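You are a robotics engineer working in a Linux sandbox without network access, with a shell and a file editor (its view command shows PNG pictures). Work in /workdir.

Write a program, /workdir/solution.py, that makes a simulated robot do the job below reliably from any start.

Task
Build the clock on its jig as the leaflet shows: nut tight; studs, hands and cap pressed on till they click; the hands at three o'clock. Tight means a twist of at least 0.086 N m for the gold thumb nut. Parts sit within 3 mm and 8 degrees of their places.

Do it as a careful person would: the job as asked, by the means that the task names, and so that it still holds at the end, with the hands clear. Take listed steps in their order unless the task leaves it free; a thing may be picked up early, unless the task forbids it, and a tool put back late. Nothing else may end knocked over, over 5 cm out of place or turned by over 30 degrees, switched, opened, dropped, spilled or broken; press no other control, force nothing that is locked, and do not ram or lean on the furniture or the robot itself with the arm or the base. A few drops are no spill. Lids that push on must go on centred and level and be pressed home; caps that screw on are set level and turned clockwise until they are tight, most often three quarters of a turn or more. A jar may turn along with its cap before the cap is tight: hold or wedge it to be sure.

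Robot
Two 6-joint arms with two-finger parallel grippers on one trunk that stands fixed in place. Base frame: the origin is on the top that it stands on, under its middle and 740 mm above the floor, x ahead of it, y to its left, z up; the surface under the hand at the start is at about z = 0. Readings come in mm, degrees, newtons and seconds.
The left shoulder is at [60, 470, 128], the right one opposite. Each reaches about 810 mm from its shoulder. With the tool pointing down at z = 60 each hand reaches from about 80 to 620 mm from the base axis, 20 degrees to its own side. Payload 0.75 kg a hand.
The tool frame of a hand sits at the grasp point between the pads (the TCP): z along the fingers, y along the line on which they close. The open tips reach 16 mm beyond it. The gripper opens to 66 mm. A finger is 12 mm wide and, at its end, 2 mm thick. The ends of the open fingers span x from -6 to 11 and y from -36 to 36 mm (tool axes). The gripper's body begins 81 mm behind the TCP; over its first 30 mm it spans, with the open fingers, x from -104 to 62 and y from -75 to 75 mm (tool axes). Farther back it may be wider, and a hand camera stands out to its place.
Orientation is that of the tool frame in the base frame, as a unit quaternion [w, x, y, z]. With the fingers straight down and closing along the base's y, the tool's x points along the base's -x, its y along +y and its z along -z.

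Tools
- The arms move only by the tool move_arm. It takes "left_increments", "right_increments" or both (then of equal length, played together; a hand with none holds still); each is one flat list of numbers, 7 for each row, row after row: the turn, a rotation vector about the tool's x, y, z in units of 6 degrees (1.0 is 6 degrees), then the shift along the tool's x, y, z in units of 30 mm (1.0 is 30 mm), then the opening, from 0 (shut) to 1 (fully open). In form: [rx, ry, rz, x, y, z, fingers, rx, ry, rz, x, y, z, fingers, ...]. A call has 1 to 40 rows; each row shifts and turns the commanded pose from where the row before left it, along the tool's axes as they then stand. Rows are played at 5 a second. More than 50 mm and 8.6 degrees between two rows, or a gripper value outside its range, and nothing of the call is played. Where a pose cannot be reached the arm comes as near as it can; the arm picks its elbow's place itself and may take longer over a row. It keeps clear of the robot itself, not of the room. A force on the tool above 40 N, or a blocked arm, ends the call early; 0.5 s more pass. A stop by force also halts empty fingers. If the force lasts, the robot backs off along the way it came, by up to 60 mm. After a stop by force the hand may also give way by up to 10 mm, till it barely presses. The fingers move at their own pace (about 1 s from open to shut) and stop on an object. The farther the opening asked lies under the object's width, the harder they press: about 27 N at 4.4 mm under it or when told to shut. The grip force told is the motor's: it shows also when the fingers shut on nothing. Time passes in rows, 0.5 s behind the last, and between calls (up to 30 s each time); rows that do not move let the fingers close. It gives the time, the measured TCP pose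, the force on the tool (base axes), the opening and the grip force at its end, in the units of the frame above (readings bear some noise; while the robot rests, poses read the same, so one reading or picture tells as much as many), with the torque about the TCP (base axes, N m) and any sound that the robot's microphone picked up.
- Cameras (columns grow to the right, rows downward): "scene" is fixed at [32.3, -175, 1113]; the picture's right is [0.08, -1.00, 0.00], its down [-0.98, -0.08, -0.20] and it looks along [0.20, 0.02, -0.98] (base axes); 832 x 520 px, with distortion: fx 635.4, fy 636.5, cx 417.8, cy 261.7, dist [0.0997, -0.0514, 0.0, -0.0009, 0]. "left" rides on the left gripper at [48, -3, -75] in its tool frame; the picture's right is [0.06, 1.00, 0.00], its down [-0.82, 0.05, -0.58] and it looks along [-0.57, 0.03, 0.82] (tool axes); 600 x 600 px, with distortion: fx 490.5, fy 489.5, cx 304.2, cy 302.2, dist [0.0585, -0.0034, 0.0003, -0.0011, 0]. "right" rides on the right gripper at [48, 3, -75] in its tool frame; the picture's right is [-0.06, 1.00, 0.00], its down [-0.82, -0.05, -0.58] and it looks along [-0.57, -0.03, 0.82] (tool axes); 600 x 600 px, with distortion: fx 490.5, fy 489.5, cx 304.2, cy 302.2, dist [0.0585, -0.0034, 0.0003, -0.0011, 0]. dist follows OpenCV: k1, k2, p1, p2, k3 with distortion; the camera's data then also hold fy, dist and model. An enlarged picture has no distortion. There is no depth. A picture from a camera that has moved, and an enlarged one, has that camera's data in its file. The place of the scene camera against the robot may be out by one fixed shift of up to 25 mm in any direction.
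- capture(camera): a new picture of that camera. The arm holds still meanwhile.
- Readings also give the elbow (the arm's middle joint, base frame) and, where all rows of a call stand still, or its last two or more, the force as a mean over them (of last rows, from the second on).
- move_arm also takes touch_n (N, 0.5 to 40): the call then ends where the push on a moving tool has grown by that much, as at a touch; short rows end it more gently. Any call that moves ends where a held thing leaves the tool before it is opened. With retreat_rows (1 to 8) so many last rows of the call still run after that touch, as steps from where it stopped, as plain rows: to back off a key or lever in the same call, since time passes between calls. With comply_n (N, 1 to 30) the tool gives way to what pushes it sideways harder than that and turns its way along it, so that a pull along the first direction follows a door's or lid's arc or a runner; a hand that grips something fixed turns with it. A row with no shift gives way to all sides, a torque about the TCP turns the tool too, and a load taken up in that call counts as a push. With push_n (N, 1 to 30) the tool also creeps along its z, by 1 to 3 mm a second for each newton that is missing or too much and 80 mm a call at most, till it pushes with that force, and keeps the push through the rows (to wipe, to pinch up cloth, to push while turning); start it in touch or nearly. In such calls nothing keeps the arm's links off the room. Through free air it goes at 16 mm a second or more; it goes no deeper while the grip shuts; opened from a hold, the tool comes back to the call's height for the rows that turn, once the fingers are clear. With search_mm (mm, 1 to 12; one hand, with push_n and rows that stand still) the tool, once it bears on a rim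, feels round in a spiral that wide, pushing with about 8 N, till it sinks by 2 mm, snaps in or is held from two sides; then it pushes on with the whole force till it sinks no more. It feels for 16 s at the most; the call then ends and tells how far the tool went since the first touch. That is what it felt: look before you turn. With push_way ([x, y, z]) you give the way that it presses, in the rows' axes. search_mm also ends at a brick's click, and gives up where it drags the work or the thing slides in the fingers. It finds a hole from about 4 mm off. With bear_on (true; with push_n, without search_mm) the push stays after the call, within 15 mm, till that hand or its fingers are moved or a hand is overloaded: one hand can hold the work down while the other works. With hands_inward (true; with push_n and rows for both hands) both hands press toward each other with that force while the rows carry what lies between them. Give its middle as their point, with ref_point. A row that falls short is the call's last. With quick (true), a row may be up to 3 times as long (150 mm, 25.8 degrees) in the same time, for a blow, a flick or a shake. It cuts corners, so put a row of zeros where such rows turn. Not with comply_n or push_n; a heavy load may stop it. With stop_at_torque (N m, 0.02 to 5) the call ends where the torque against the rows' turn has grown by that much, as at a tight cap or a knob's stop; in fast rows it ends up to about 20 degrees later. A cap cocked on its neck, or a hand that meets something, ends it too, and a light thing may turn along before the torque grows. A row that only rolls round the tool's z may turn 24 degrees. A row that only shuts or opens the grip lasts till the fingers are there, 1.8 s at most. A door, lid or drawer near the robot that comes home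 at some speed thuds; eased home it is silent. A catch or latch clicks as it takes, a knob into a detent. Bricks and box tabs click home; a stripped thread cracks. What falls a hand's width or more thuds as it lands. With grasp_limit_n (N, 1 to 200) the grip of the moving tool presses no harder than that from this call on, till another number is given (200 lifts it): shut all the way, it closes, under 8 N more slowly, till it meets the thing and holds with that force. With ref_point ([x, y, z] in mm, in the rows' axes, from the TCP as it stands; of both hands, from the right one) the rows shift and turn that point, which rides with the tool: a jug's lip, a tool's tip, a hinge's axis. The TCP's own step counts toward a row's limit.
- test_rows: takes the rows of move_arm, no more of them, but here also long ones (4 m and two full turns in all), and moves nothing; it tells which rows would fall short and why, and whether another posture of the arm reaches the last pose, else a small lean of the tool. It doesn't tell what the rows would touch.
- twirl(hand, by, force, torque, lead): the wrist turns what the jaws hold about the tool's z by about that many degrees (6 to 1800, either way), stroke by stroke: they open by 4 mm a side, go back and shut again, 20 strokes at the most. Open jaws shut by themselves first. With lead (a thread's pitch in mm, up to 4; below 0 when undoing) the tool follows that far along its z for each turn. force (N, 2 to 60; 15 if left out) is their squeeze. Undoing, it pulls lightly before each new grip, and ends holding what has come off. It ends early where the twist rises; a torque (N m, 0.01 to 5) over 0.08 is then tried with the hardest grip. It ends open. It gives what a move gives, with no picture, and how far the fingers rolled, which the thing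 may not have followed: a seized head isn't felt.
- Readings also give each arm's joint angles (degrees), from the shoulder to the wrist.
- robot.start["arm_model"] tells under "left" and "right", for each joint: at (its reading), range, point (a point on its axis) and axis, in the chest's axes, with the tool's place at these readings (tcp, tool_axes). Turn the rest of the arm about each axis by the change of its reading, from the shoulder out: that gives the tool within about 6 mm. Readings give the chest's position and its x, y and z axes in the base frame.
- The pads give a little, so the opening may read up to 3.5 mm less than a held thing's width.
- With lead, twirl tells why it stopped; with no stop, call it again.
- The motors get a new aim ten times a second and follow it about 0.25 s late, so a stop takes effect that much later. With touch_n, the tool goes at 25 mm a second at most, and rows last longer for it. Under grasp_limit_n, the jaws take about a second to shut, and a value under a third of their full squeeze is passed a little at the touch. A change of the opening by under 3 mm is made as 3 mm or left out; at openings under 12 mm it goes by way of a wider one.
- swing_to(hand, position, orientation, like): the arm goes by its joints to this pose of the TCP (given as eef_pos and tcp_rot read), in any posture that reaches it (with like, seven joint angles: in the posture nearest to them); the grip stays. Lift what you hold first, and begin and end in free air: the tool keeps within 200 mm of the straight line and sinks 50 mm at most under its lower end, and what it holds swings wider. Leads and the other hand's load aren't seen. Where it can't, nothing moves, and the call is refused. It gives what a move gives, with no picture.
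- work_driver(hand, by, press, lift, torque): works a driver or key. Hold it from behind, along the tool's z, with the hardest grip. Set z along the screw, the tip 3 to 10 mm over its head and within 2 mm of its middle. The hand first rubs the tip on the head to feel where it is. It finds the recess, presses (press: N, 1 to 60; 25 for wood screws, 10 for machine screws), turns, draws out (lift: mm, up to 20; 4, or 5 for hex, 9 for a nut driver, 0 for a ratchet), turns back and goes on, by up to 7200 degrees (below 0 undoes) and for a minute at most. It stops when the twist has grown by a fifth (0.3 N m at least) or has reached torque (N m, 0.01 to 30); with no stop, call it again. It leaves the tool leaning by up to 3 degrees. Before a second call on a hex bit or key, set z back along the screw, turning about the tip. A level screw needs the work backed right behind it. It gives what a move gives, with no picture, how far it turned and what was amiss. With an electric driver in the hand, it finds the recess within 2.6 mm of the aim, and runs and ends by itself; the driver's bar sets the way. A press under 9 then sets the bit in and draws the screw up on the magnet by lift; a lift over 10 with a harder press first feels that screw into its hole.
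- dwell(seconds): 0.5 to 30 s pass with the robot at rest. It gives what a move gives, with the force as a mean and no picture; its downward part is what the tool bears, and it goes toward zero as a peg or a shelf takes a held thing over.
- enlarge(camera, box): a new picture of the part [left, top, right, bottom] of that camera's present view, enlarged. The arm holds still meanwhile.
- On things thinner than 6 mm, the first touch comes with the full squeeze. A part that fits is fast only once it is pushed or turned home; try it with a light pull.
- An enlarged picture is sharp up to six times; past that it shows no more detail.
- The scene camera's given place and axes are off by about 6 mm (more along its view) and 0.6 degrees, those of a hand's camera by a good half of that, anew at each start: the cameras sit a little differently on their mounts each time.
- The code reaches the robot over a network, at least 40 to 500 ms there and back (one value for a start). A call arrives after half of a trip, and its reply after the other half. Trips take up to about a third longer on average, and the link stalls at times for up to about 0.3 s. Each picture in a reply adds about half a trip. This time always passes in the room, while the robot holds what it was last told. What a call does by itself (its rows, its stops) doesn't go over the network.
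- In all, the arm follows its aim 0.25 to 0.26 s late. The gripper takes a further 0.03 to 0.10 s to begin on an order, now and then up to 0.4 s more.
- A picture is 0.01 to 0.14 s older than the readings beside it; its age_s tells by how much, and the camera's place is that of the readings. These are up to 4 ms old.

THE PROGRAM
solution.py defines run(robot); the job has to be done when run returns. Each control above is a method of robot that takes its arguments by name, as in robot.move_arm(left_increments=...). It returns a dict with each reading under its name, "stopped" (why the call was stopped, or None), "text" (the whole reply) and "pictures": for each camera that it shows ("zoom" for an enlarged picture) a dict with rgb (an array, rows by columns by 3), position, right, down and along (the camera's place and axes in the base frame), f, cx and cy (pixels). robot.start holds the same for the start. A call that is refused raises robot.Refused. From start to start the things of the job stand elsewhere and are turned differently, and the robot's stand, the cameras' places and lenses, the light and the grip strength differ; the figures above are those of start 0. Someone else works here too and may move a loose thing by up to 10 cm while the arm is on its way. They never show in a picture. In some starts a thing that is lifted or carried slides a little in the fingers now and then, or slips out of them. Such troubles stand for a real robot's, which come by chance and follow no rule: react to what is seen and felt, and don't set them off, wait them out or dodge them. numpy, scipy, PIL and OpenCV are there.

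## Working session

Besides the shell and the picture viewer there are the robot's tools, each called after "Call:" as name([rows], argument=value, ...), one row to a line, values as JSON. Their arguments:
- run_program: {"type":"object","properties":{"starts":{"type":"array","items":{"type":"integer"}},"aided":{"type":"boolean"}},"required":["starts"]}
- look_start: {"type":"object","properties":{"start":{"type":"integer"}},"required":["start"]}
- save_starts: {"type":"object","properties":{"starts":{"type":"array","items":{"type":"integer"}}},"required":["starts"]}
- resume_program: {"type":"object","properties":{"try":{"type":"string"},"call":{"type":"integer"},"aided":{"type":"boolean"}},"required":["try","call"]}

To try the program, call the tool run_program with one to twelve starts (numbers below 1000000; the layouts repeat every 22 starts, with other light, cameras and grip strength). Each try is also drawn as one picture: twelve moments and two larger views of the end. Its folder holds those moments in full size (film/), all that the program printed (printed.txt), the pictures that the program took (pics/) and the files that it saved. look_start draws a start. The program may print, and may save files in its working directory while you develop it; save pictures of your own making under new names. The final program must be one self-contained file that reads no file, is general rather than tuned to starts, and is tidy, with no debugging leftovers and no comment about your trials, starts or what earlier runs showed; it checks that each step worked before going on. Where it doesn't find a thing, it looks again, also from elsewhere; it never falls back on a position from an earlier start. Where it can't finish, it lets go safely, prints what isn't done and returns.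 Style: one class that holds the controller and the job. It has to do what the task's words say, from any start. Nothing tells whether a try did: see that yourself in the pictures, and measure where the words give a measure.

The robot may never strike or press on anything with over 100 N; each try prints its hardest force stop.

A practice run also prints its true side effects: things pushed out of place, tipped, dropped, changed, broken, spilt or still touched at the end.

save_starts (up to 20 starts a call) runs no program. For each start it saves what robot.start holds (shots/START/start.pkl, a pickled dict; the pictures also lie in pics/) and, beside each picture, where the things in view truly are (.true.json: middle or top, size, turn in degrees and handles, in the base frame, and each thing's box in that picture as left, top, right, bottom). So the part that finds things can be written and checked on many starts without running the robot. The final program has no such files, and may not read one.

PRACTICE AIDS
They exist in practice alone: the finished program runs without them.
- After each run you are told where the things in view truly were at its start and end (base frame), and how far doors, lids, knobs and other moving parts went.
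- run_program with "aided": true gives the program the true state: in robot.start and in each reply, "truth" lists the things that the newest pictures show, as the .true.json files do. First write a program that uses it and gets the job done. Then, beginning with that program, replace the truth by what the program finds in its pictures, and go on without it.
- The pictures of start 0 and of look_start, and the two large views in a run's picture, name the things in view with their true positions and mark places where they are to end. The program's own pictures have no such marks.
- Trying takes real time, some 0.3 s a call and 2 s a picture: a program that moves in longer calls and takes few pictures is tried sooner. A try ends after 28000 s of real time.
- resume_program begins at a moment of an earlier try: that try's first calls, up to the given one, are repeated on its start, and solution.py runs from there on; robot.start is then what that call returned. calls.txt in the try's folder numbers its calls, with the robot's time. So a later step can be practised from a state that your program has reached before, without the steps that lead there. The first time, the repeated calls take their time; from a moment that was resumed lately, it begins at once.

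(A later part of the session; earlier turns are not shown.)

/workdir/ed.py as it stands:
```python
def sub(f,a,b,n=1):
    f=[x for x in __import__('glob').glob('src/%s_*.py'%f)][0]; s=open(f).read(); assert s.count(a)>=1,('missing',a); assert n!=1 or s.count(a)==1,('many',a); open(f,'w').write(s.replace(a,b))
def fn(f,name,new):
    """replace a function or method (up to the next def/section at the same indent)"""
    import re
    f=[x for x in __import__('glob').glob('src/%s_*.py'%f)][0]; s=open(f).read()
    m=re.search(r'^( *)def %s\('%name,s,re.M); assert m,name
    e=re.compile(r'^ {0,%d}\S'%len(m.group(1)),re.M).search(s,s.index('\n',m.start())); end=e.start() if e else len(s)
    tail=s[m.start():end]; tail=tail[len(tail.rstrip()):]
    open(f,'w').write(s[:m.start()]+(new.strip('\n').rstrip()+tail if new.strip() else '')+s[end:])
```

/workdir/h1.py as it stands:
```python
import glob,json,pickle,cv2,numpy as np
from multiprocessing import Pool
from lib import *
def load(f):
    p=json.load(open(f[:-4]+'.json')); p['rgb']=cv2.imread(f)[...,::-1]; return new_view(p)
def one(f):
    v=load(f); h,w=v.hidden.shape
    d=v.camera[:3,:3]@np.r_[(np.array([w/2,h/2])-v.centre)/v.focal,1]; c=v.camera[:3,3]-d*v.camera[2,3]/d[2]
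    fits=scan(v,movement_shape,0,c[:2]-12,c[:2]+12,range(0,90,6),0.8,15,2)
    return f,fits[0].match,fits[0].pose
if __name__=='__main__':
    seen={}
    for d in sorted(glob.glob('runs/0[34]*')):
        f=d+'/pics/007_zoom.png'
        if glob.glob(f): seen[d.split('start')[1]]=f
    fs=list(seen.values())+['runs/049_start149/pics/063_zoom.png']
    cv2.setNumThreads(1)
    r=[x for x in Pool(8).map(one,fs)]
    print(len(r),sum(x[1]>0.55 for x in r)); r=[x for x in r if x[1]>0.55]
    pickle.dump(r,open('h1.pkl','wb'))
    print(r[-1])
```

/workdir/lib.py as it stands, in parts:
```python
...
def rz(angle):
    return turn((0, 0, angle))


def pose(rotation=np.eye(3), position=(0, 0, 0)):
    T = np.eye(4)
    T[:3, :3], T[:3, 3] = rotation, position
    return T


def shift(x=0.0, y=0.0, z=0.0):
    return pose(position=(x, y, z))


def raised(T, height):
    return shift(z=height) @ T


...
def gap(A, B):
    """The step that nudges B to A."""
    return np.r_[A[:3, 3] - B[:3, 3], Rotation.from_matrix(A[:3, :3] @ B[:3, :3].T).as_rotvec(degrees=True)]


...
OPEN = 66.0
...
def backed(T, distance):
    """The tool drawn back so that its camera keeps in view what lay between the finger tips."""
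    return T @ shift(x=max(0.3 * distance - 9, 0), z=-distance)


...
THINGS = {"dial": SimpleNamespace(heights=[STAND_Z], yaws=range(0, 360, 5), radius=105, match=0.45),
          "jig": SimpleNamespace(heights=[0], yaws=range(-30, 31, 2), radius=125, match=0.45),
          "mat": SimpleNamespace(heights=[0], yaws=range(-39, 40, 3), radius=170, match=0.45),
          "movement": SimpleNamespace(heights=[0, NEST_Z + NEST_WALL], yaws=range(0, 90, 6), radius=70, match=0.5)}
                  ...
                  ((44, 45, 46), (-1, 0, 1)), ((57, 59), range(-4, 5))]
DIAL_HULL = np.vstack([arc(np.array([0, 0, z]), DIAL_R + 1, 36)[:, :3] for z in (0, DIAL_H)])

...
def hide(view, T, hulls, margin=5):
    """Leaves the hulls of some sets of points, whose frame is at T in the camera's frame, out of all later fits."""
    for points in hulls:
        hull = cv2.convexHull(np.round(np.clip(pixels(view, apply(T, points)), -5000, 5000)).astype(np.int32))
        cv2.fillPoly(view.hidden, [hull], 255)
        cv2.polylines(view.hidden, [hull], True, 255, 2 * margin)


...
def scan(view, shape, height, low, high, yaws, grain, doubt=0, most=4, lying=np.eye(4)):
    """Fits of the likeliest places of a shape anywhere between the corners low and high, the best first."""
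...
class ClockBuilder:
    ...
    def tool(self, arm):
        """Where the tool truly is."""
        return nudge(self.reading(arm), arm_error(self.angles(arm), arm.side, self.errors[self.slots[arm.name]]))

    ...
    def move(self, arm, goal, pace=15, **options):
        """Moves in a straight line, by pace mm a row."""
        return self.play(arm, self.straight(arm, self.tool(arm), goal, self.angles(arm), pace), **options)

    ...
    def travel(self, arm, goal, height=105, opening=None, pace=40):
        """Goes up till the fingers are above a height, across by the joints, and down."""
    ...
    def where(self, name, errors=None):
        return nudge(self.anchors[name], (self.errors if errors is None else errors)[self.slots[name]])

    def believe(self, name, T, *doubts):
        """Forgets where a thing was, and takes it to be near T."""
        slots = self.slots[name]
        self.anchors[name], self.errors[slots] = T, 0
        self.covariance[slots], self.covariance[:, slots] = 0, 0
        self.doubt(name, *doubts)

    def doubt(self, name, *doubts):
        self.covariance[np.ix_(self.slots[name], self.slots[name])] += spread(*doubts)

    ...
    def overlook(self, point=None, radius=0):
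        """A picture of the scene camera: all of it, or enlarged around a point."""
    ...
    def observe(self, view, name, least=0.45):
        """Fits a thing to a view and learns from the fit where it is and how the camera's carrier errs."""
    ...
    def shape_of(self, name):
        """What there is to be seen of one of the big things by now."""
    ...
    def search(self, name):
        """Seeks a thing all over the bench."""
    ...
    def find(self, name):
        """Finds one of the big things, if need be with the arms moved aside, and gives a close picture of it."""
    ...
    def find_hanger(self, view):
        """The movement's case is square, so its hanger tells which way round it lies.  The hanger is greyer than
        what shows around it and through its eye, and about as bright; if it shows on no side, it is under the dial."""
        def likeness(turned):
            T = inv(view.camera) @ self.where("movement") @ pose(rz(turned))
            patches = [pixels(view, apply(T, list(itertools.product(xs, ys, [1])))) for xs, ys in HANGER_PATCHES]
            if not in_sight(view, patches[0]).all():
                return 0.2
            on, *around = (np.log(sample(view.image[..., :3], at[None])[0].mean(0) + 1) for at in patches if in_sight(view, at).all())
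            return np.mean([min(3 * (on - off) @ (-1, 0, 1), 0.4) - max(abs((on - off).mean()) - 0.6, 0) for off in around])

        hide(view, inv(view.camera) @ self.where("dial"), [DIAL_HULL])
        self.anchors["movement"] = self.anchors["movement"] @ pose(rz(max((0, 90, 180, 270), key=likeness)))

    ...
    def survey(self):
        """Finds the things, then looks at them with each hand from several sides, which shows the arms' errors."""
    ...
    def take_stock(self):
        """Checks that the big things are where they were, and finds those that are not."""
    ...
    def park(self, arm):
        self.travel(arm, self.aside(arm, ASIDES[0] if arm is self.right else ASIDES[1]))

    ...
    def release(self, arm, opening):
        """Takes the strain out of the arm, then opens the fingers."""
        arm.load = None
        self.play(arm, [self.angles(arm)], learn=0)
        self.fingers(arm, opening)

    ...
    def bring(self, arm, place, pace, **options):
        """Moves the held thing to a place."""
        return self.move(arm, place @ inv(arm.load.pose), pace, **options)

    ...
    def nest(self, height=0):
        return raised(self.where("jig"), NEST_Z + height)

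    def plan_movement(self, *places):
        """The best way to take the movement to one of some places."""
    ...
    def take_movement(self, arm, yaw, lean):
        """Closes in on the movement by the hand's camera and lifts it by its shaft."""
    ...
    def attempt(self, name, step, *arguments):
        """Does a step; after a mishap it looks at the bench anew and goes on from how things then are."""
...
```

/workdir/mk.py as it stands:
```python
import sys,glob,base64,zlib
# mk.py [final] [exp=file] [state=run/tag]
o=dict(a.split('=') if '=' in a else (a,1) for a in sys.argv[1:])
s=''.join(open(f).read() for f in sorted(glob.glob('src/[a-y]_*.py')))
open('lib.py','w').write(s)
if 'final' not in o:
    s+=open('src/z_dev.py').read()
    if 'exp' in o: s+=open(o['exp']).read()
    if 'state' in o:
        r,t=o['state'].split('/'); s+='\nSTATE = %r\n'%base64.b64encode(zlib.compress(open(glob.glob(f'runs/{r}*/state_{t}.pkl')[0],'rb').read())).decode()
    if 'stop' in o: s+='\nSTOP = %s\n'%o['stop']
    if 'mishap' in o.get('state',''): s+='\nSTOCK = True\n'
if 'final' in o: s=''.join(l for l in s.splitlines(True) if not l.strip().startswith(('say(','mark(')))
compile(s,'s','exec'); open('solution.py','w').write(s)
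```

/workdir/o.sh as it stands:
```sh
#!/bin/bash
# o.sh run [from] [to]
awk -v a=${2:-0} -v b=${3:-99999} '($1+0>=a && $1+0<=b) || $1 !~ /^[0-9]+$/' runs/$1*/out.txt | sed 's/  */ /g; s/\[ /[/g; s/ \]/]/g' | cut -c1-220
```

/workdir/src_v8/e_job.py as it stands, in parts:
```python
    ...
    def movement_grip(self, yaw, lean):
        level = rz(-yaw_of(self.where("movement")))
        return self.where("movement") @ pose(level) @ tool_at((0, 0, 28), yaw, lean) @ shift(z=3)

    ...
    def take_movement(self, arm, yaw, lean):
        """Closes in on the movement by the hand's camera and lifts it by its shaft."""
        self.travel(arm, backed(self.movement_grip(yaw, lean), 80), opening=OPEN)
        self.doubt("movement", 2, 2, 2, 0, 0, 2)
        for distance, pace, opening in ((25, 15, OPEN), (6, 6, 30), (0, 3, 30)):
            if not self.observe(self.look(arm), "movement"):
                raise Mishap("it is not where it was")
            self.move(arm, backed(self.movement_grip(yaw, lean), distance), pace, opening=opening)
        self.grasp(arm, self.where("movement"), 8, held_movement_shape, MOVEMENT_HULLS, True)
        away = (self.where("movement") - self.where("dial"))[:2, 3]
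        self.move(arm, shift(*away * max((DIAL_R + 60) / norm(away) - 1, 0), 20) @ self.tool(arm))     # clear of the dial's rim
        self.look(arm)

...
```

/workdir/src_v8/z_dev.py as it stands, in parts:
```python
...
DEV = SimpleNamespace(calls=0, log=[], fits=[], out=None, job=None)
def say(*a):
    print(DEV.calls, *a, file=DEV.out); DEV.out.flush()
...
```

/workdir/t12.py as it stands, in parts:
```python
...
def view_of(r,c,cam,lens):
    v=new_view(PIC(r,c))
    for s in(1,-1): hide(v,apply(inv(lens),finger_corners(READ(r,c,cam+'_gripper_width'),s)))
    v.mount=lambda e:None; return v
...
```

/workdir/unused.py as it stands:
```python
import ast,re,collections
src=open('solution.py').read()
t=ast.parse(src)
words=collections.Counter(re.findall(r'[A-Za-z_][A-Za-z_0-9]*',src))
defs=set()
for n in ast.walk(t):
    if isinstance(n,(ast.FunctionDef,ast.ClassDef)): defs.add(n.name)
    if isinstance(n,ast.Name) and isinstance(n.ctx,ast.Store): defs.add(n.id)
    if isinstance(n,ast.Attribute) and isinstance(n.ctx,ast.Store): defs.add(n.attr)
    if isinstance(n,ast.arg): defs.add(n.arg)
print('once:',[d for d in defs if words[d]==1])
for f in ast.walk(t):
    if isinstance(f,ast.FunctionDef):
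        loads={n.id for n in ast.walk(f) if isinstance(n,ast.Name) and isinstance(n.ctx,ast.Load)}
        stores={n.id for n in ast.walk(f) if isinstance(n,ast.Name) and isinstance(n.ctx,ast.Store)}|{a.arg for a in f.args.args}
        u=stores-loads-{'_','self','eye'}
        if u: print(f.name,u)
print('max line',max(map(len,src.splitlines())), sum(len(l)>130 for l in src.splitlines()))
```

View /workdir/v/a.png

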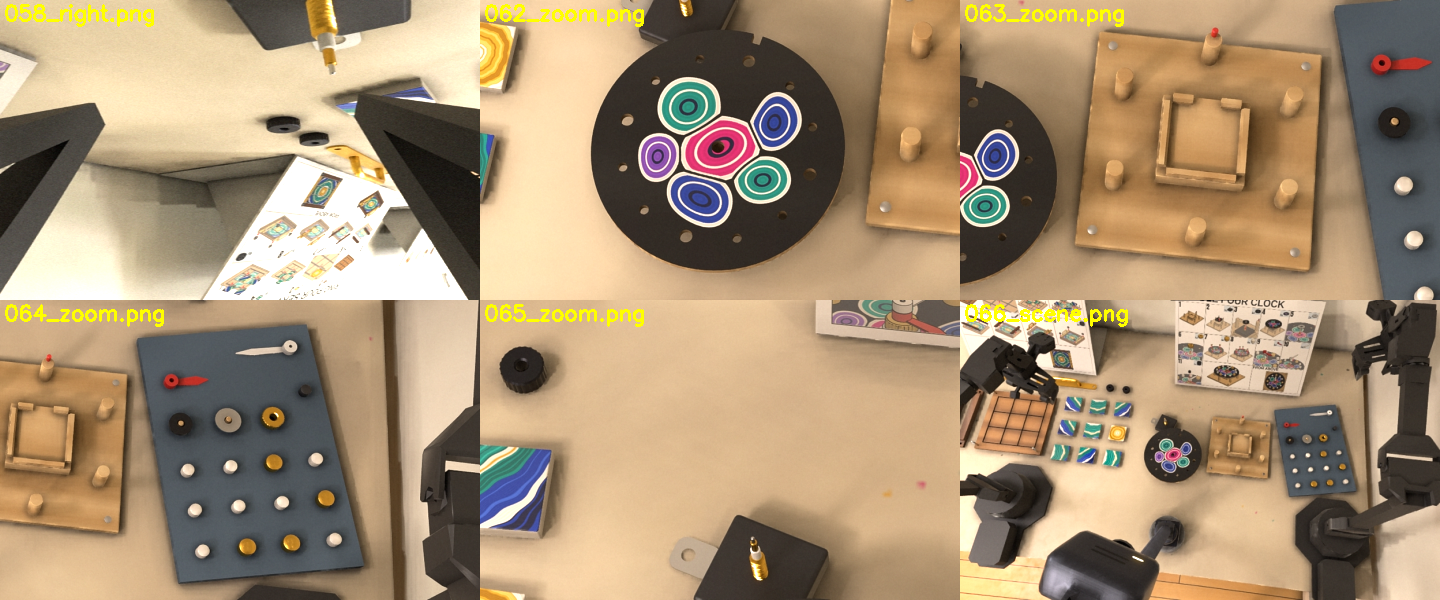

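```bash
cd /workdir && cat > h5.py <<'E'
from h1 import *
np.set_printoptions(precision=0,suppress=True)
def mid(v,z):
    h,w=v.hidden.shape; d=v.camera[:3,:3]@np.r_[(np.array([w/2,h/2])-v.centre)/v.focal,1]; return v.camera[:3,3]-d*(v.camera[2,3]-z)/d[2]
for run,dz,scenes,zooms in (('054_start172','062',('066','073','079','085'),('067','068','069','074','075')),('049_start149','058',('062',),('063',))):
    v=load(f'runs/{run}/pics/{dz}_zoom.png'); c=mid(v,40); D=scan(v,dial_shape,40,c[:2]-12,c[:2]+12,range(0,360,5),1.6,0,1)[0].pose
    for n in scenes:
        for mask in (0,1):
            v=load(f'runs/{run}/pics/{n}_scene.png')
            if mask: hide(v,inv(v.camera)@D,[DIAL_HULL],2)
            print(n,mask,' | '.join('%s m%.2f s%.2f'%(f.pose[:2,3],f.match,f.score) for f in scan(v,movement_shape,0,(80,-580),(680,280),range(0,90,6),2,10)))
    for n in zooms:
        v=load(f'runs/{run}/pics/{n}_zoom.png'); print(n,mid(v,0))
E
python3 h5.py; sed -n '/^def from_above/,/^def drawn/p' lib.py; grep -n "def closer" -B1 -A30 src/e_job.py
```

```text
066 0 [195. 210.] m0.39 s0.52 | [371. 216.] m0.45 s0.42 | [ 540. -276.] m0.41 s0.40 | [ 554. -108.] m0.40 s0.39
066 1 [195. 210.] m0.39 s0.52 | [371. 216.] m0.45 s0.42 | [ 540. -276.] m0.41 s0.40 | [ 554. -108.] m0.40 s0.39
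073 0 [371. 217.] m0.43 s0.43 | [198. 212.] m0.35 s0.51 | [ 540. -276.] m0.42 s0.40 | [ 554. -108.] m0.36 s0.39
073 1 [371. 217.] m0.43 s0.43 | [198. 212.] m0.35 s0.51 | [ 540. -276.] m0.42 s0.40 | [ 554. -108.] m0.36 s0.39
079 0 [371. 217.] m0.47 s0.43 | [195. 210.] m0.38 s0.52 | [ 540. -276.] m0.40 s0.40 | [335.  68.] m0.41 s0.38
079 1 [371. 217.] m0.47 s0.43 | [195. 210.] m0.38 s0.52 | [335.  68.] m0.47 s0.39 | [ 540. -276.] m0.40 s0.40
085 0 [371. 216.] m0.46 s0.42 | [195. 210.] m0.33 s0.47 | [ 554. -108.] m0.39 s0.40 | [ 236. -163.] m0.26 s0.44
085 1 [371. 216.] m0.46 s0.42 | [195. 210.] m0.33 s0.47 | [ 554. -108.] m0.39 s0.40 | [ 236. -163.] m0.26 s0.44
067 [207. 204.   0.]
068 [366. 213.   0.]
069 [ 534. -273.    0.]
074 [366. 213.   0.]
075 [ 534. -273.    0.]
062 0 [360. 196.] m0.49 s0.46 | [324.  82.] m0.50 s0.43 | [198. 204.] m0.47 s0.44 | [190. 279.] m0.40 s0.41
062 1 [324.  82.] m0.55 s0.43 | [360. 196.] m0.49 s0.46 | [198. 204.] m0.47 s0.44 | [190. 279.] m0.40 s0.41
063 [327.  81.   0.]
def from_above(view, low, high, grain):
    """The view as a camera in the same place would have it that looks straight down on the bench
    between the corners low and high, with grain mm to a pixel."""
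    eye = view.camera[:3, 3]
    x, y = np.meshgrid(np.arange(high[0], low[0], -grain), np.arange(high[1], low[1], -grain), indexing="ij")
    at = pixels(view, apply(inv(view.camera), np.stack([x, y, 0 * x], -1)))
    outside = ((at < 1) | (at > np.array(view.hidden.shape[::-1]) - 2)).any(2)
    return SimpleNamespace(
        image=sample(view.image, at), camera=pose(rz(-90) @ rx(180), eye), focal=np.full(2, eye[2] / grain),
        centre=np.array([high[1] - eye[1], high[0] - eye[0]]) / grain, lens=np.zeros(5),
        hidden=np.maximum(sample(view.hidden, at), 255 * outside.astype(np.uint8)))


def drawn(view, T, outline):
15-
16:    def closer(self, name):
17-        """Fits a thing to an enlarged picture of the scene camera, and gives that picture if it fits."""
18-        view = self.overlook(self.where(name)[:3, 3], THINGS[name].radius)
19-        if not self.observe(view, name, THINGS[name].match):
20-            return None
21-        if name == "movement":
22-            self.find_hanger(view)
23-        return view
24-
25-    def search(self, name):
26-        """Seeks a thing all over the bench."""
27-        view, thing, fits = self.overlook(), THINGS[name], []
28-        for height in thing.heights:
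29-            self.believe(name, shift(z=height), *np.zeros(6))
30-            fits += [(fit, height) for fit in scan(view, self.shape_of(name), height, (80, -580), (680, 280), thing.yaws, 2, 10)
31-                     if fit.match > 0.4 and (name != "movement" or (height > 0) == (norm((fit.pose - self.nest())[:2, 3]) < 50))]
32-        for fit, height in sorted(fits, key=lambda entry: -entry[0].match * entry[0].score):
33-            known = self.errors.copy(), self.covariance.copy()
34-            self.believe(name, pose(fit.pose[:3, :3], (*fit.pose[:2, 3], height)), 30, 30, 0, 0, 0, 4)
35-            if self.observe(view, name, 0.4):
36-                self.doubt(name, *((1, 1, 3, height / 10, height / 10, 1) if name == "movement" else (1, 1, 0, 0, 0, 1)))
37-                close = self.closer(name)
38-                if close:
39-                    return close
40-            self.errors, self.covariance = known
41-        return None
42-
43-    def find(self, name):
44-        """Finds one of the big things, if need be with the arms moved aside, and gives a close picture of it."""
45-        view = self.search(name)
46-        for place in ASIDES:
```

```bash
cd /workdir && cat > e.py <<'E'
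from ed import *
fn('e','closer','''    def view_of(self, name, point=None, radius=0):
        """A picture of the scene camera in which to seek a thing; the movement may lie partly under the dial."""
        view = self.overlook(point, radius)
        if name == "movement":
            hide(view, inv(view.camera) @ self.where("dial"), [DIAL_HULL], 2)
        return view

    def closer(self, name):
        """Fits a thing to an enlarged picture of the scene camera, and gives that picture if it fits."""
        view = self.view_of(name, self.where(name)[:3, 3], THINGS[name].radius)
        if not self.observe(view, name, THINGS[name].match):
            return None
        if name == "movement":
            self.find_hanger(view)
        return view

    def candidates(self, name):
        """Places where a thing may be, each with the view that shows it: those in the whole picture, and for
        the movement, which is small, also those in enlarged parts of it."""
        regions = [(None, (80, -580), (680, 280), 2)]
        if name == "movement":
            regions += [((x, y, 0), (x - 105, y - 105), (x + 105, y + 105), 1) for y in (130, -70, -270) for x in (350, 550, 150)]
        for middle, low, high, grain in regions:
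            view, fits = self.view_of(name, middle, 185), []
            for height in THINGS[name].heights:
                self.believe(name, shift(z=height), *np.zeros(6))
                fits += [(fit, height) for fit in scan(view, self.shape_of(name), height, low, high, THINGS[name].yaws, grain, 10)
                         if fit.match > 0.4 and (name != "movement" or (height > 0) == (norm((fit.pose - self.nest())[:2, 3]) < 50))]
            for fit, height in sorted(fits, key=lambda entry: -entry[0].match * entry[0].score):
                yield pose(fit.pose[:3, :3], (*fit.pose[:2, 3], height)), view
''')
fn('e','search','''    def search(self, name):
        """Seeks a thing all over the bench."""
        for place, view in self.candidates(name):
            known, tilt = (self.errors.copy(), self.covariance.copy()), place[2, 3] / 10
            self.believe(name, place, 30, 30, 0, 0, 0, 4)
            if self.observe(view, name, 0.4):
                self.doubt(name, *((1, 1, 3, tilt, tilt, 1) if name == "movement" else (1, 1, 0, 0, 0, 1)))
                close = self.closer(name)
                if close:
                    return close
            self.errors, self.covariance = known
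        return None
''')
sub('e','''        hide(view, inv(view.camera) @ self.where("dial"), [DIAL_HULL])
''','')
sub('b','DIAL_R + 1, 36','DIAL_R + 2, 36')
E
python3 e.py; cat > x31.py <<'E'

def main(self):
    DEV.held = 'movement'; self.survey(); self.busy = 'movement'
    rng = np.random.default_rng(int(self.where('dial')[0, 3]))
    dial = self.where('dial')[:3, 3] * (1, 1, 0)
    for angle in (15, 40, -5, 28, 55, 5):
        spot = dial + rz(angle) @ (120, 0, 0)
        if not -40 < spot[1] < 115: continue
        plan = self.plan_movement(pose(rz(rng.uniform(35, 150)), spot)); arm = plan.arm
        try: self.take_movement(arm, plan.yaw, plan.lean)
        except Mishap as e: print('MISHAP', e); self.take_stock(); continue
        out = shift(*rz(angle) @ (35, 0, 0))
        self.travel(arm, out @ raised(plan.place, 16) @ inv(arm.load.pose))
        for T in (out @ raised(plan.place, 10), raised(plan.place, 8), plan.place): self.bring(arm, T, 3)
        self.release(arm, 30); self.move(arm, backed(self.tool(arm), 70), opening=OPEN); self.park(arm)
        n, d0 = DEV.calls, self.where('dial'); say('FIND')
        self.find('movement'); n = DEV.calls - n; self.doubt('dial', 1, 1, 0, 0, 0, 1); m = DEV.fit.match; self.closer('dial')
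        print(angle, 'merit %.0f calls %d m%.2f' % (plan.merit, n, m), gap(self.where('movement'), plan.place)[[0, 1, 5]].round(), 'dial', gap(self.where('dial'), d0)[[0, 1, 5]].round(1))
    self.attempt('movement', self.seat_movement)
E
python3 mk.py exp=x31.py
```

```text
(no output)
```

Call:
run_program(starts=[172,149,164,161], aided=true)

```text
start 172: the program ran to its end; ended at 351 s after 183 calls; force stops 0; side effects: none; picture: runs/055_start172/film.png
truly, at the start (base frame, mm): clock movement middle [424.0, 107.0, 30.0], turned 1.0 degrees; poured dial middle [234.0, 17.0, 43.0], turned -101.0 degrees; rubber washer middle [332.0, -340.0, 22.0], turned 102.0 degrees; steel washer middle [343.0, -393.0, 21.0], turned 102.0 degrees; gold thumb nut middle [354.0, -443.0, 16.0], turned 102.0 degrees; gold stud middle [264.0, -501.0, 14.0], turned 102.0 degrees; gold stud middle [300.0, -444.0, 14.0], turned 102.0 degrees; gold stud middle [200.0, -416.0, 14.0], turned 102.0 degrees; gold stud middle [210.0, -463.0, 14.0], turned 102.0 degrees; pearl stud middle [190.0, -369.0, 14.0], turned 102.0 degrees; pearl stud middle [245.0, -407.0, 14.0], turned 102.0 degrees; pearl stud middle [219.0, -510.0, 14.0], turned 102.0 degrees; pearl stud middle [280.0, -350.0, 14.0], turned 102.0 degrees; pearl stud middle [255.0, -454.0, 14.0], turned 102.0 degrees; pearl stud middle [310.0, -491.0, 14.0], turned 102.0 degrees; pearl stud middle [290.0, -397.0, 14.0], turned 102.0 degrees
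truly, at the end (base frame, mm): clock movement middle [311.0, -185.0, 56.0], turned -90.0 degrees; poured dial middle [233.0, 16.0, 43.0], turned -102.0 degrees; rubber washer middle [332.0, -340.0, 22.0], turned 102.0 degrees; steel washer middle [343.0, -393.0, 21.0], turned 102.0 degrees; gold thumb nut middle [354.0, -443.0, 16.0], turned 102.0 degrees; gold stud middle [264.0, -501.0, 14.0], turned 102.0 degrees; gold stud middle [300.0, -444.0, 14.0], turned 102.0 degrees; gold stud middle [200.0, -416.0, 14.0], turned 102.0 degrees; gold stud middle [210.0, -463.0, 14.0], turned 102.0 degrees; pearl stud middle [190.0, -369.0, 14.0], turned 102.0 degrees; pearl stud middle [245.0, -407.0, 14.0], turned 102.0 degrees; pearl stud middle [219.0, -510.0, 14.0], turned 102.0 degrees; pearl stud middle [280.0, -350.0, 14.0], turned 102.0 degrees; pearl stud middle [255.0, -454.0, 14.0], turned 102.0 degrees; pearl stud middle [310.0, -491.0, 14.0], turned 102.0 degrees; pearl stud middle [290.0, -397.0, 14.0], turned 102.0 degrees
15 merit 25 calls 2 m0.71 [2. 1. 0.] dial [ 0.   0.1 -0. ]
40 merit 25 calls 2 m0.74 [1. 0. 0.] dial [0. 0. 0.]
-5 merit 25 calls 2 m0.70 [ 1. -0. -3.] dial [0.  0.1 0. ]
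28 merit 25 calls 6 m0.88 [ 0. -0.  0.] dial [-1.4 -0.9 -1. ]
5 merit 25 calls 2 m0.81 [0. 1. 2.] dial [-0.  0. -0.]

start 149: the program ran to its end; ended at 244 s after 136 calls; force stops 0; side effects: none; picture: runs/055_start149/film.png
truly, at the start (base frame, mm): clock movement middle [418.0, 77.0, 30.0], turned -9.0 degrees; poured dial middle [215.0, 63.0, 43.0], turned -56.0 degrees; rubber washer middle [324.0, -319.0, 22.0], turned 95.0 degrees; steel washer middle [328.0, -372.0, 21.0], turned 95.0 degrees; gold thumb nut middle [333.0, -424.0, 16.0], turned 95.0 degrees; gold stud middle [237.0, -470.0, 14.0], turned 95.0 degrees; gold stud middle [279.0, -419.0, 14.0], turned 95.0 degrees; gold stud middle [183.0, -379.0, 14.0], turned 95.0 degrees; gold stud middle [187.0, -426.0, 14.0], turned 95.0 degrees; pearl stud middle [179.0, -331.0, 14.0], turned 95.0 degrees; pearl stud middle [229.0, -375.0, 14.0], turned 95.0 degrees; pearl stud middle [191.0, -474.0, 14.0], turned 95.0 degrees; pearl stud middle [271.0, -323.0, 14.0], turned 95.0 degrees; pearl stud middle [233.0, -423.0, 14.0], turned 95.0 degrees; pearl stud middle [283.0, -467.0, 14.0], turned 95.0 degrees; pearl stud middle [275.0, -371.0, 14.0], turned 95.0 degrees
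truly, at the end (base frame, mm): clock movement middle [311.0, -185.0, 56.0], turned -90.0 degrees; poured dial middle [213.0, 63.0, 43.0], turned -54.0 degrees; rubber washer middle [324.0, -319.0, 22.0], turned 95.0 degrees; steel washer middle [328.0, -372.0, 21.0], turned 95.0 degrees; gold thumb nut middle [333.0, -424.0, 16.0], turned 95.0 degrees; gold stud middle [237.0, -470.0, 14.0], turned 95.0 degrees; gold stud middle [279.0, -419.0, 14.0], turned 95.0 degrees; gold stud middle [183.0, -379.0, 14.0], turned 95.0 degrees; gold stud middle [187.0, -426.0, 14.0], turned 95.0 degrees; pearl stud middle [179.0, -331.0, 14.0], turned 95.0 degrees; pearl stud middle [229.0, -375.0, 14.0], turned 95.0 degrees; pearl stud middle [191.0, -474.0, 14.0], turned 95.0 degrees; pearl stud middle [271.0, -323.0, 14.0], turned 95.0 degrees; pearl stud middle [233.0, -423.0, 14.0], turned 95.0 degrees; pearl stud middle [283.0, -467.0, 14.0], turned 95.0 degrees; pearl stud middle [275.0, -371.0, 14.0], turned 95.0 degrees
15 merit 25 calls 2 m0.70 [-2.  1. -2.] dial [-1.8 -0.3  2.3]
-5 merit 25 calls 2 m0.64 [ 1. -0. -0.] dial [-0.1  0.   0. ]
5 merit 25 calls 2 m0.89 [1. 1. 0.] dial [-0.   0.1  0. ]

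start 164: the program ran to its end; ended at 327 s after 182 calls; force stops 0; side effects: none; picture: runs/055_start164/film.png
truly, at the start (base frame, mm): clock movement middle [408.0, 87.0, 30.0], turned 7.0 degrees; poured dial middle [241.0, 14.0, 43.0], turned -66.0 degrees; rubber washer middle [335.0, -316.0, 22.0], turned 88.0 degrees; steel washer middle [333.0, -370.0, 21.0], turned 88.0 degrees; gold thumb nut middle [331.0, -422.0, 16.0], turned 88.0 degrees; gold stud middle [231.0, -457.0, 14.0], turned 88.0 degrees; gold stud middle [279.0, -410.0, 14.0], turned 88.0 degrees; gold stud middle [188.0, -359.0, 14.0], turned 88.0 degrees; gold stud middle [187.0, -407.0, 14.0], turned 88.0 degrees; pearl stud middle [190.0, -311.0, 14.0], turned 88.0 degrees; pearl stud middle [234.0, -361.0, 14.0], turned 88.0 degrees; pearl stud middle [185.0, -455.0, 14.0], turned 88.0 degrees; pearl stud middle [282.0, -314.0, 14.0], turned 88.0 degrees; pearl stud middle [233.0, -409.0, 14.0], turned 88.0 degrees; pearl stud middle [277.0, -458.0, 14.0], turned 88.0 degrees; pearl stud middle [280.0, -362.0, 14.0], turned 88.0 degrees
truly, at the end (base frame, mm): clock movement middle [311.0, -185.0, 56.0], turned -90.0 degrees; poured dial middle [235.0, 11.0, 43.0], turned -65.0 degrees; rubber washer middle [335.0, -316.0, 22.0], turned 88.0 degrees; steel washer middle [333.0, -370.0, 21.0], turned 88.0 degrees; gold thumb nut middle [331.0, -422.0, 16.0], turned 88.0 degrees; gold stud middle [231.0, -457.0, 14.0], turned 88.0 degrees; gold stud middle [279.0, -410.0, 14.0], turned 88.0 degrees; gold stud middle [188.0, -359.0, 14.0], turned 88.0 degrees; gold stud middle [187.0, -407.0, 14.0], turned 88.0 degrees; pearl stud middle [190.0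, -311.0, 14.0], turned 88.0 degrees; pearl stud middle [234.0, -361.0, 14.0], turned 88.0 degrees; pearl stud middle [185.0, -455.0, 14.0], turned 88.0 degrees; pearl stud middle [282.0, -314.0, 14.0], turned 88.0 degrees; pearl stud middle [233.0, -409.0, 14.0], turned 88.0 degrees; pearl stud middle [277.0, -458.0, 14.0], turned 88.0 degrees; pearl stud middle [280.0, -362.0, 14.0], turned 88.0 degrees
15 merit 25 calls 2 m0.81 [-0.  0.  4.] dial [-0.1 -0.  -0. ]
40 merit 25 calls 2 m0.77 [-1. -0. -0.] dial [0. 0. 0.]
-5 merit 25 calls 2 m0.63 [ 3. -1.  2.] dial [-0.9 -0.  -0.4]
28 merit 24 calls 2 m0.78 [ 1.  1. -1.] dial [-4.7 -2.3  0.8]
5 merit 25 calls 2 m0.71 [ 0. -0. -0.] dial [-0.1 -0.1  0. ]

start 161: the program ran to its end; ended at 429 s after 179 calls; force stops 0; side effects: none; picture: runs/055_start161/film.png
truly, at the start (base frame, mm): clock movement middle [448.0, 36.0, 30.0], turned -2.0 degrees; poured dial middle [280.0, 27.0, 43.0], turned -81.0 degrees; rubber washer middle [341.0, -327.0, 22.0], turned 91.0 degrees; steel washer middle [342.0, -381.0, 21.0], turned 91.0 degrees; gold thumb nut middle [344.0, -433.0, 16.0], turned 91.0 degrees; gold stud middle [246.0, -474.0, 14.0], turned 91.0 degrees; gold stud middle [290.0, -424.0, 14.0], turned 91.0 degrees; gold stud middle [197.0, -379.0, 14.0], turned 91.0 degrees; gold stud middle [198.0, -427.0, 14.0], turned 91.0 degrees; pearl stud middle [196.0, -331.0, 14.0], turned 91.0 degrees; pearl stud middle [243.0, -378.0, 14.0], turned 91.0 degrees; pearl stud middle [200.0, -475.0, 14.0], turned 91.0 degrees; pearl stud middle [288.0, -328.0, 14.0], turned 91.0 degrees; pearl stud middle [244.0, -426.0, 14.0], turned 91.0 degrees; pearl stud middle [292.0, -472.0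, 14.0], turned 91.0 degrees; pearl stud middle [289.0, -376.0, 14.0], turned 91.0 degrees
truly, at the end (base frame, mm): clock movement middle [361.0, -185.0, 56.0], turned -90.0 degrees; poured dial middle [273.0, 24.0, 43.0], turned -80.0 degrees; rubber washer middle [341.0, -327.0, 22.0], turned 91.0 degrees; steel washer middle [342.0, -381.0, 21.0], turned 91.0 degrees; gold thumb nut middle [344.0, -433.0, 16.0], turned 91.0 degrees; gold stud middle [246.0, -474.0, 14.0], turned 91.0 degrees; gold stud middle [290.0, -424.0, 14.0], turned 91.0 degrees; gold stud middle [197.0, -379.0, 14.0], turned 91.0 degrees; gold stud middle [198.0, -427.0, 14.0], turned 91.0 degrees; pearl stud middle [196.0, -331.0, 14.0], turned 91.0 degrees; pearl stud middle [243.0, -378.0, 14.0], turned 91.0 degrees; pearl stud middle [200.0, -475.0, 14.0], turned 91.0 degrees; pearl stud middle [288.0, -328.0, 14.0], turned 91.0 degrees; pearl stud middle [244.0, -426.0, 14.0], turned 91.0 degrees; pearl stud middle [292.0, -472.0, 14.0], turned 91.0 degrees; pearl stud middle [289.0, -376.0, 14.0], turned 91.0 degrees
15 merit 23 calls 2 m0.68 [ 0.  1. -0.] dial [-3.8 -0.2  2.4]
40 merit 25 calls 2 m0.87 [1. 0. 0.] dial [-2.9 -2.9 -1. ]
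-5 merit 23 calls 2 m0.74 [ 2.  2. -1.] dial [-0.1 -0.1  0. ]
28 merit 23 calls 2 m0.75 [ 2. -3. -1.] dial [ 0.  0. -0.]
5 merit 25 calls 2 m0.70 [-0.  2.  1.] dial [ 0.  0. -0.]
```

```bash
cd /workdir && grep -n "for distance, pace, opening in" -A3 src/e_job.py && cat > e.py <<'E'
from ed import *
sub('e','for distance, pace, opening in ((25, 15, OPEN), (6, 6, 30), (0, 3, 30)):','for distance, pace in ((25, 15), (6, 6), (0, 3)):')
sub('e','self.move(arm, backed(self.movement_grip(yaw, lean), distance), pace, opening=opening)','self.move(arm, backed(self.movement_grip(yaw, lean), distance), pace, opening=30)')
E
python3 e.py; sed -i 's/self.move(arm, backed(self.tool(arm), 70), opening=OPEN)/self.move(arm, backed(self.tool(arm), 70))/' x31.py; python3 mk.py exp=x31.py; grep -n "def take_movement" -A12 src/e_job.py
```

```text
271:        for distance, pace, opening in ((25, 15, OPEN), (6, 6, 30), (0, 3, 30)):
272-            if not self.observe(self.look(arm), "movement"):
273-                raise Mishap("it is not where it was")
274-            self.move(arm, backed(self.movement_grip(yaw, lean), distance), pace, opening=opening)
267:    def take_movement(self, arm, yaw, lean):
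268-        """Closes in on the movement by the hand's camera and lifts it by its shaft."""
269-        self.travel(arm, backed(self.movement_grip(yaw, lean), 80), opening=OPEN)
270-        self.doubt("movement", 2, 2, 2, 0, 0, 2)
271-        for distance, pace in ((25, 15), (6, 6), (0, 3)):
272-            if not self.observe(self.look(arm), "movement"):
273-                raise Mishap("it is not where it was")
274-            self.move(arm, backed(self.movement_grip(yaw, lean), distance), pace, opening=30)
275-        self.grasp(arm, self.where("movement"), 8, held_movement_shape, MOVEMENT_HULLS, True)
276-        away = (self.where("movement") - self.where("dial"))[:2, 3]
277-        self.move(arm, shift(*away * max((DIAL_R + 60) / norm(away) - 1, 0), 20) @ self.tool(arm))     # clear of the dial's rim
278-        self.look(arm)
279-
```

Call:
run_program(starts=[164,161], aided=true)

```text
start 164: the program ran to its end; ended at 330 s after 193 calls; force stops 0; side effects: none; picture: runs/056_start164/film.png
truly, at the start (base frame, mm): clock movement middle [408.0, 87.0, 30.0], turned 7.0 degrees; poured dial middle [241.0, 14.0, 43.0], turned -66.0 degrees; rubber washer middle [335.0, -316.0, 22.0], turned 88.0 degrees; steel washer middle [333.0, -370.0, 21.0], turned 88.0 degrees; gold thumb nut middle [331.0, -422.0, 16.0], turned 88.0 degrees; gold stud middle [231.0, -457.0, 14.0], turned 88.0 degrees; gold stud middle [279.0, -410.0, 14.0], turned 88.0 degrees; gold stud middle [188.0, -359.0, 14.0], turned 88.0 degrees; gold stud middle [187.0, -407.0, 14.0], turned 88.0 degrees; pearl stud middle [190.0, -311.0, 14.0], turned 88.0 degrees; pearl stud middle [234.0, -361.0, 14.0], turned 88.0 degrees; pearl stud middle [185.0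, -455.0, 14.0], turned 88.0 degrees; pearl stud middle [282.0, -314.0, 14.0], turned 88.0 degrees; pearl stud middle [233.0, -409.0, 14.0], turned 88.0 degrees; pearl stud middle [277.0, -458.0, 14.0], turned 88.0 degrees; pearl stud middle [280.0, -362.0, 14.0], turned 88.0 degrees
truly, at the end (base frame, mm): clock movement middle [311.0, -185.0, 56.0], turned -90.0 degrees; poured dial middle [241.0, 14.0, 43.0], turned -66.0 degrees; rubber washer middle [335.0, -316.0, 22.0], turned 88.0 degrees; steel washer middle [333.0, -370.0, 21.0], turned 88.0 degrees; gold thumb nut middle [331.0, -422.0, 16.0], turned 88.0 degrees; gold stud middle [231.0, -457.0, 14.0], turned 88.0 degrees; gold stud middle [279.0, -410.0, 14.0], turned 88.0 degrees; gold stud middle [188.0, -359.0, 14.0], turned 88.0 degrees; gold stud middle [187.0, -407.0, 14.0], turned 88.0 degrees; pearl stud middle [190.0, -311.0, 14.0], turned 88.0 degrees; pearl stud middle [234.0, -361.0, 14.0], turned 88.0 degrees; pearl stud middle [185.0, -455.0, 14.0], turned 88.0 degrees; pearl stud middle [282.0, -314.0, 14.0], turned 88.0 degrees; pearl stud middle [233.0, -409.0, 14.0], turned 88.0 degrees; pearl stud middle [277.0, -458.0, 14.0], turned 88.0 degrees; pearl stud middle [280.0, -362.0, 14.0], turned 88.0 degrees
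15 merit 25 calls 2 m0.82 [1. 0. 0.] dial [-0.1 -0.  -0. ]
40 merit 25 calls 2 m0.71 [-0.  1. -1.] dial [ 0.  0. -0.]
-5 merit 24 calls 3 m0.65 [-0. -0. -0.] dial [-0.  0.  0.]
28 merit 25 calls 2 m0.74 [-0.  1. -1.] dial [ 0.   0.1 -0. ]
5 merit 25 calls 4 m0.66 [-1.  0.  0.] dial [-0. -0.  0.]

start 161: the program ran to its end; ended at 342 s after 170 calls; force stops 0; side effects: none; picture: runs/056_start161/film.png
truly, at the start (base frame, mm): clock movement middle [448.0, 36.0, 30.0], turned -2.0 degrees; poured dial middle [280.0, 27.0, 43.0], turned -81.0 degrees; rubber washer middle [341.0, -327.0, 22.0], turned 91.0 degrees; steel washer middle [342.0, -381.0, 21.0], turned 91.0 degrees; gold thumb nut middle [344.0, -433.0, 16.0], turned 91.0 degrees; gold stud middle [246.0, -474.0, 14.0], turned 91.0 degrees; gold stud middle [290.0, -424.0, 14.0], turned 91.0 degrees; gold stud middle [197.0, -379.0, 14.0], turned 91.0 degrees; gold stud middle [198.0, -427.0, 14.0], turned 91.0 degrees; pearl stud middle [196.0, -331.0, 14.0], turned 91.0 degrees; pearl stud middle [243.0, -378.0, 14.0], turned 91.0 degrees; pearl stud middle [200.0, -475.0, 14.0], turned 91.0 degrees; pearl stud middle [288.0, -328.0, 14.0], turned 91.0 degrees; pearl stud middle [244.0, -426.0, 14.0], turned 91.0 degrees; pearl stud middle [292.0, -472.0, 14.0], turned 91.0 degrees; pearl stud middle [289.0, -376.0, 14.0], turned 91.0 degrees
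truly, at the end (base frame, mm): clock movement middle [361.0, -185.0, 56.0], turned -90.0 degrees; poured dial middle [280.0, 27.0, 43.0], turned -81.0 degrees; rubber washer middle [341.0, -327.0, 22.0], turned 91.0 degrees; steel washer middle [342.0, -381.0, 21.0], turned 91.0 degrees; gold thumb nut middle [344.0, -433.0, 16.0], turned 91.0 degrees; gold stud middle [246.0, -474.0, 14.0], turned 91.0 degrees; gold stud middle [290.0, -424.0, 14.0], turned 91.0 degrees; gold stud middle [197.0, -379.0, 14.0], turned 91.0 degrees; gold stud middle [198.0, -427.0, 14.0], turned 91.0 degrees; pearl stud middle [196.0, -331.0, 14.0], turned 91.0 degrees; pearl stud middle [243.0, -378.0, 14.0], turned 91.0 degrees; pearl stud middle [200.0, -475.0, 14.0], turned 91.0 degrees; pearl stud middle [288.0, -328.0, 14.0], turned 91.0 degrees; pearl stud middle [244.0, -426.0, 14.0], turned 91.0 degrees; pearl stud middle [292.0, -472.0, 14.0], turned 91.0 degrees; pearl stud middle [289.0, -376.0, 14.0], turned 91.0 degrees
MISHAP it is not where it was
40 merit 25 calls 2 m0.76 [0. 3. 0.] dial [0. 0. 0.]
-5 merit 23 calls 2 m0.73 [-1.  2. -0.] dial [-0.  0.  0.]
28 merit 23 calls 2 m0.68 [1. 1. 0.] dial [ 0. -0. -0.]
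5 merit 25 calls 2 m0.77 [ 0.  2. -0.] dial [ 0. -0. -0.]
```

```bash
cd /workdir && ./o.sh 056_start161 47 64 | cut -c1-150; echo; for r in 055_start161 056_start161 055_start164 056_start164; do echo $r $(grep -E "see (right|left) movement" runs/$r/out.txt | awk '{printf "%s%s/%s ", ($5=="True"?"":"!"), substr($6,2), substr($7,2)}'); done
```

```text
47 101s travel/park r n2 tips [420.3 -469.9 278.8] err [0.4 0.2 -1.1] 0.2 F [-2 0 -2] w 65.9
48 see scene dial True m0.94 n598 s0.9 [0.1 0.1 -1.8 0. -0.1 0.] [276.5 30.3 40.] y9.3 t0.0
49 see scene jig True m0.86 n235 s1.6 [0.4 -0.3 3.1 0.1 0.2 -0.] [347. -181.5 -0.] y0.5 t0.0
50 see scene mat True m0.90 n807 s0.6 [0.1 0. 0.2 0.1 -0.1 0.] [312.9 -396.5 -0.] y2.0 t0.0
51 see scene movement False m0.01 n141 s0.3 [0.1 -0.4 -0.1 -0. -0.1 -0.4] [445.3 27.8 -1.6] y88.1 t0.0
52 see scene movement True m0.58 n139 s0.3 [-0.1 -1.1 1.3 -0. -0.1 -0.3] [456.7 116.4 -0.] y3.3 t0.0
53 see scene movement True m0.65 n139 s1.4 [1. -0.1 3.3 -0.1 0. 0.] [457. 115.4 -1.7] y3.3 t0.0
54 114s travel/take_movement l n20 tips [470.1 120.5 106.2] err [-1.1 -0.1 3.] 0.3 F [-2 0 1] w 65.5
55 see left movement True m0.83 n139 s1.5 [2. 1.1 -0.1 0.2 -0.2 -0.3] [457.2 113.3 -1.1] y93.4 t0.0
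56 117s take_movement/main l n4 tips [458.1 113.9 49.4] err [1. 0.7 0.5] 0.2 F [0 0 4] w 29.6
57 see left movement True m0.88 n127 s1.4 [-0.7 -0.1 -0.6 -0.3 -0.2 -0.1] [457.9 113.2 -1.2] y93.3 t0.0
58 119s take_movement/main l n4 tips [457.9 113.2 29.9] err [0.1 -0. 0.1] 0.2 F [1 -2 4] w 29.6
59 see left movement True m0.79 n124 s1.6 [0. 0.3 -1.1 -0.1 0. 0.1] [458.1 113.2 -1.1] y93.3 t0.0
60 121s take_movement/main l n2 tips [457.2 113.5 24.2] err [-0.9 0.3 0.3] 0.2 F [2 -2 4] w 29.6
61 fingers 0 -> 6.2 33.1
62 124s take_movement/main l n2 tips [457.1 113.4 42.4] err [-0. -0.2 -1.2] 0.2 F [2 -1 -7] w 6.2
63 load m0.70 [-0. -0.5 0.4 -0.1 -0.2 0.] m0.70 [-0. -0.5 0.4 -0.1 -0.2 0.] -48 
63 TRUE clock movement [1.2 9.5 32.6] tilt 0 0 yaw -90
64 137s travel/main l n14 tips [395.5 130.3 41.1] err [1. -0.3 0.1] 0.2 F [1 -2 4] w 6.2

055_start161 0.90/123 0.92/104 0.91/98 0.78/139 0.87/141 0.77/123 0.79/129 0.94/111 0.91/99 0.73/128 0.95/111 0.91/103 0.80/137 0.89/133 0.87/107 0.61/137 0.70/131 0.75/106 0.82/137
056_start161 !0.12/141 0.83/139 0.88/127 0.79/124 0.90/126 0.96/99 0.89/98 0.95/122 0.96/97 0.87/99 0.83/139 0.92/105 0.87/104 0.68/131 0.82/110 0.77/106 0.85/129
055_start164 0.83/139 0.86/141 0.75/120 0.85/139 0.84/141 0.78/125 0.80/137 0.86/138 0.85/105 0.80/137 0.81/137 0.77/120 0.81/139 0.86/140 0.79/119 0.73/141 0.79/126 0.79/113 0.86/141
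056_start164 0.83/139 0.85/128 0.78/120 0.81/139 0.82/129 0.76/124 0.85/137 0.94/110 0.81/105 0.80/137 0.85/126 0.78/120 0.83/139 0.85/124 0.80/118 0.67/141 0.70/119 0.69/115 0.86/141
```

```bash
cd /workdir && python3 mk.py final; python3 unused.py; cp solution.py final_e.py; wc -l solution.py; python3 -m py_compile solution.py && echo ok; grep -n -i -E "truth|open\(|imwrite|say\(|mark\(" solution.py | head
```

```text
once: ['__init__']
kind {'entry', 'radius', 'height', 'on_blue', 'colour', 'grip', 'clicks', 'free', 'blade', 'side', 'bore', 'peg'}
max line 139 14
1859 solution.py
ok
```

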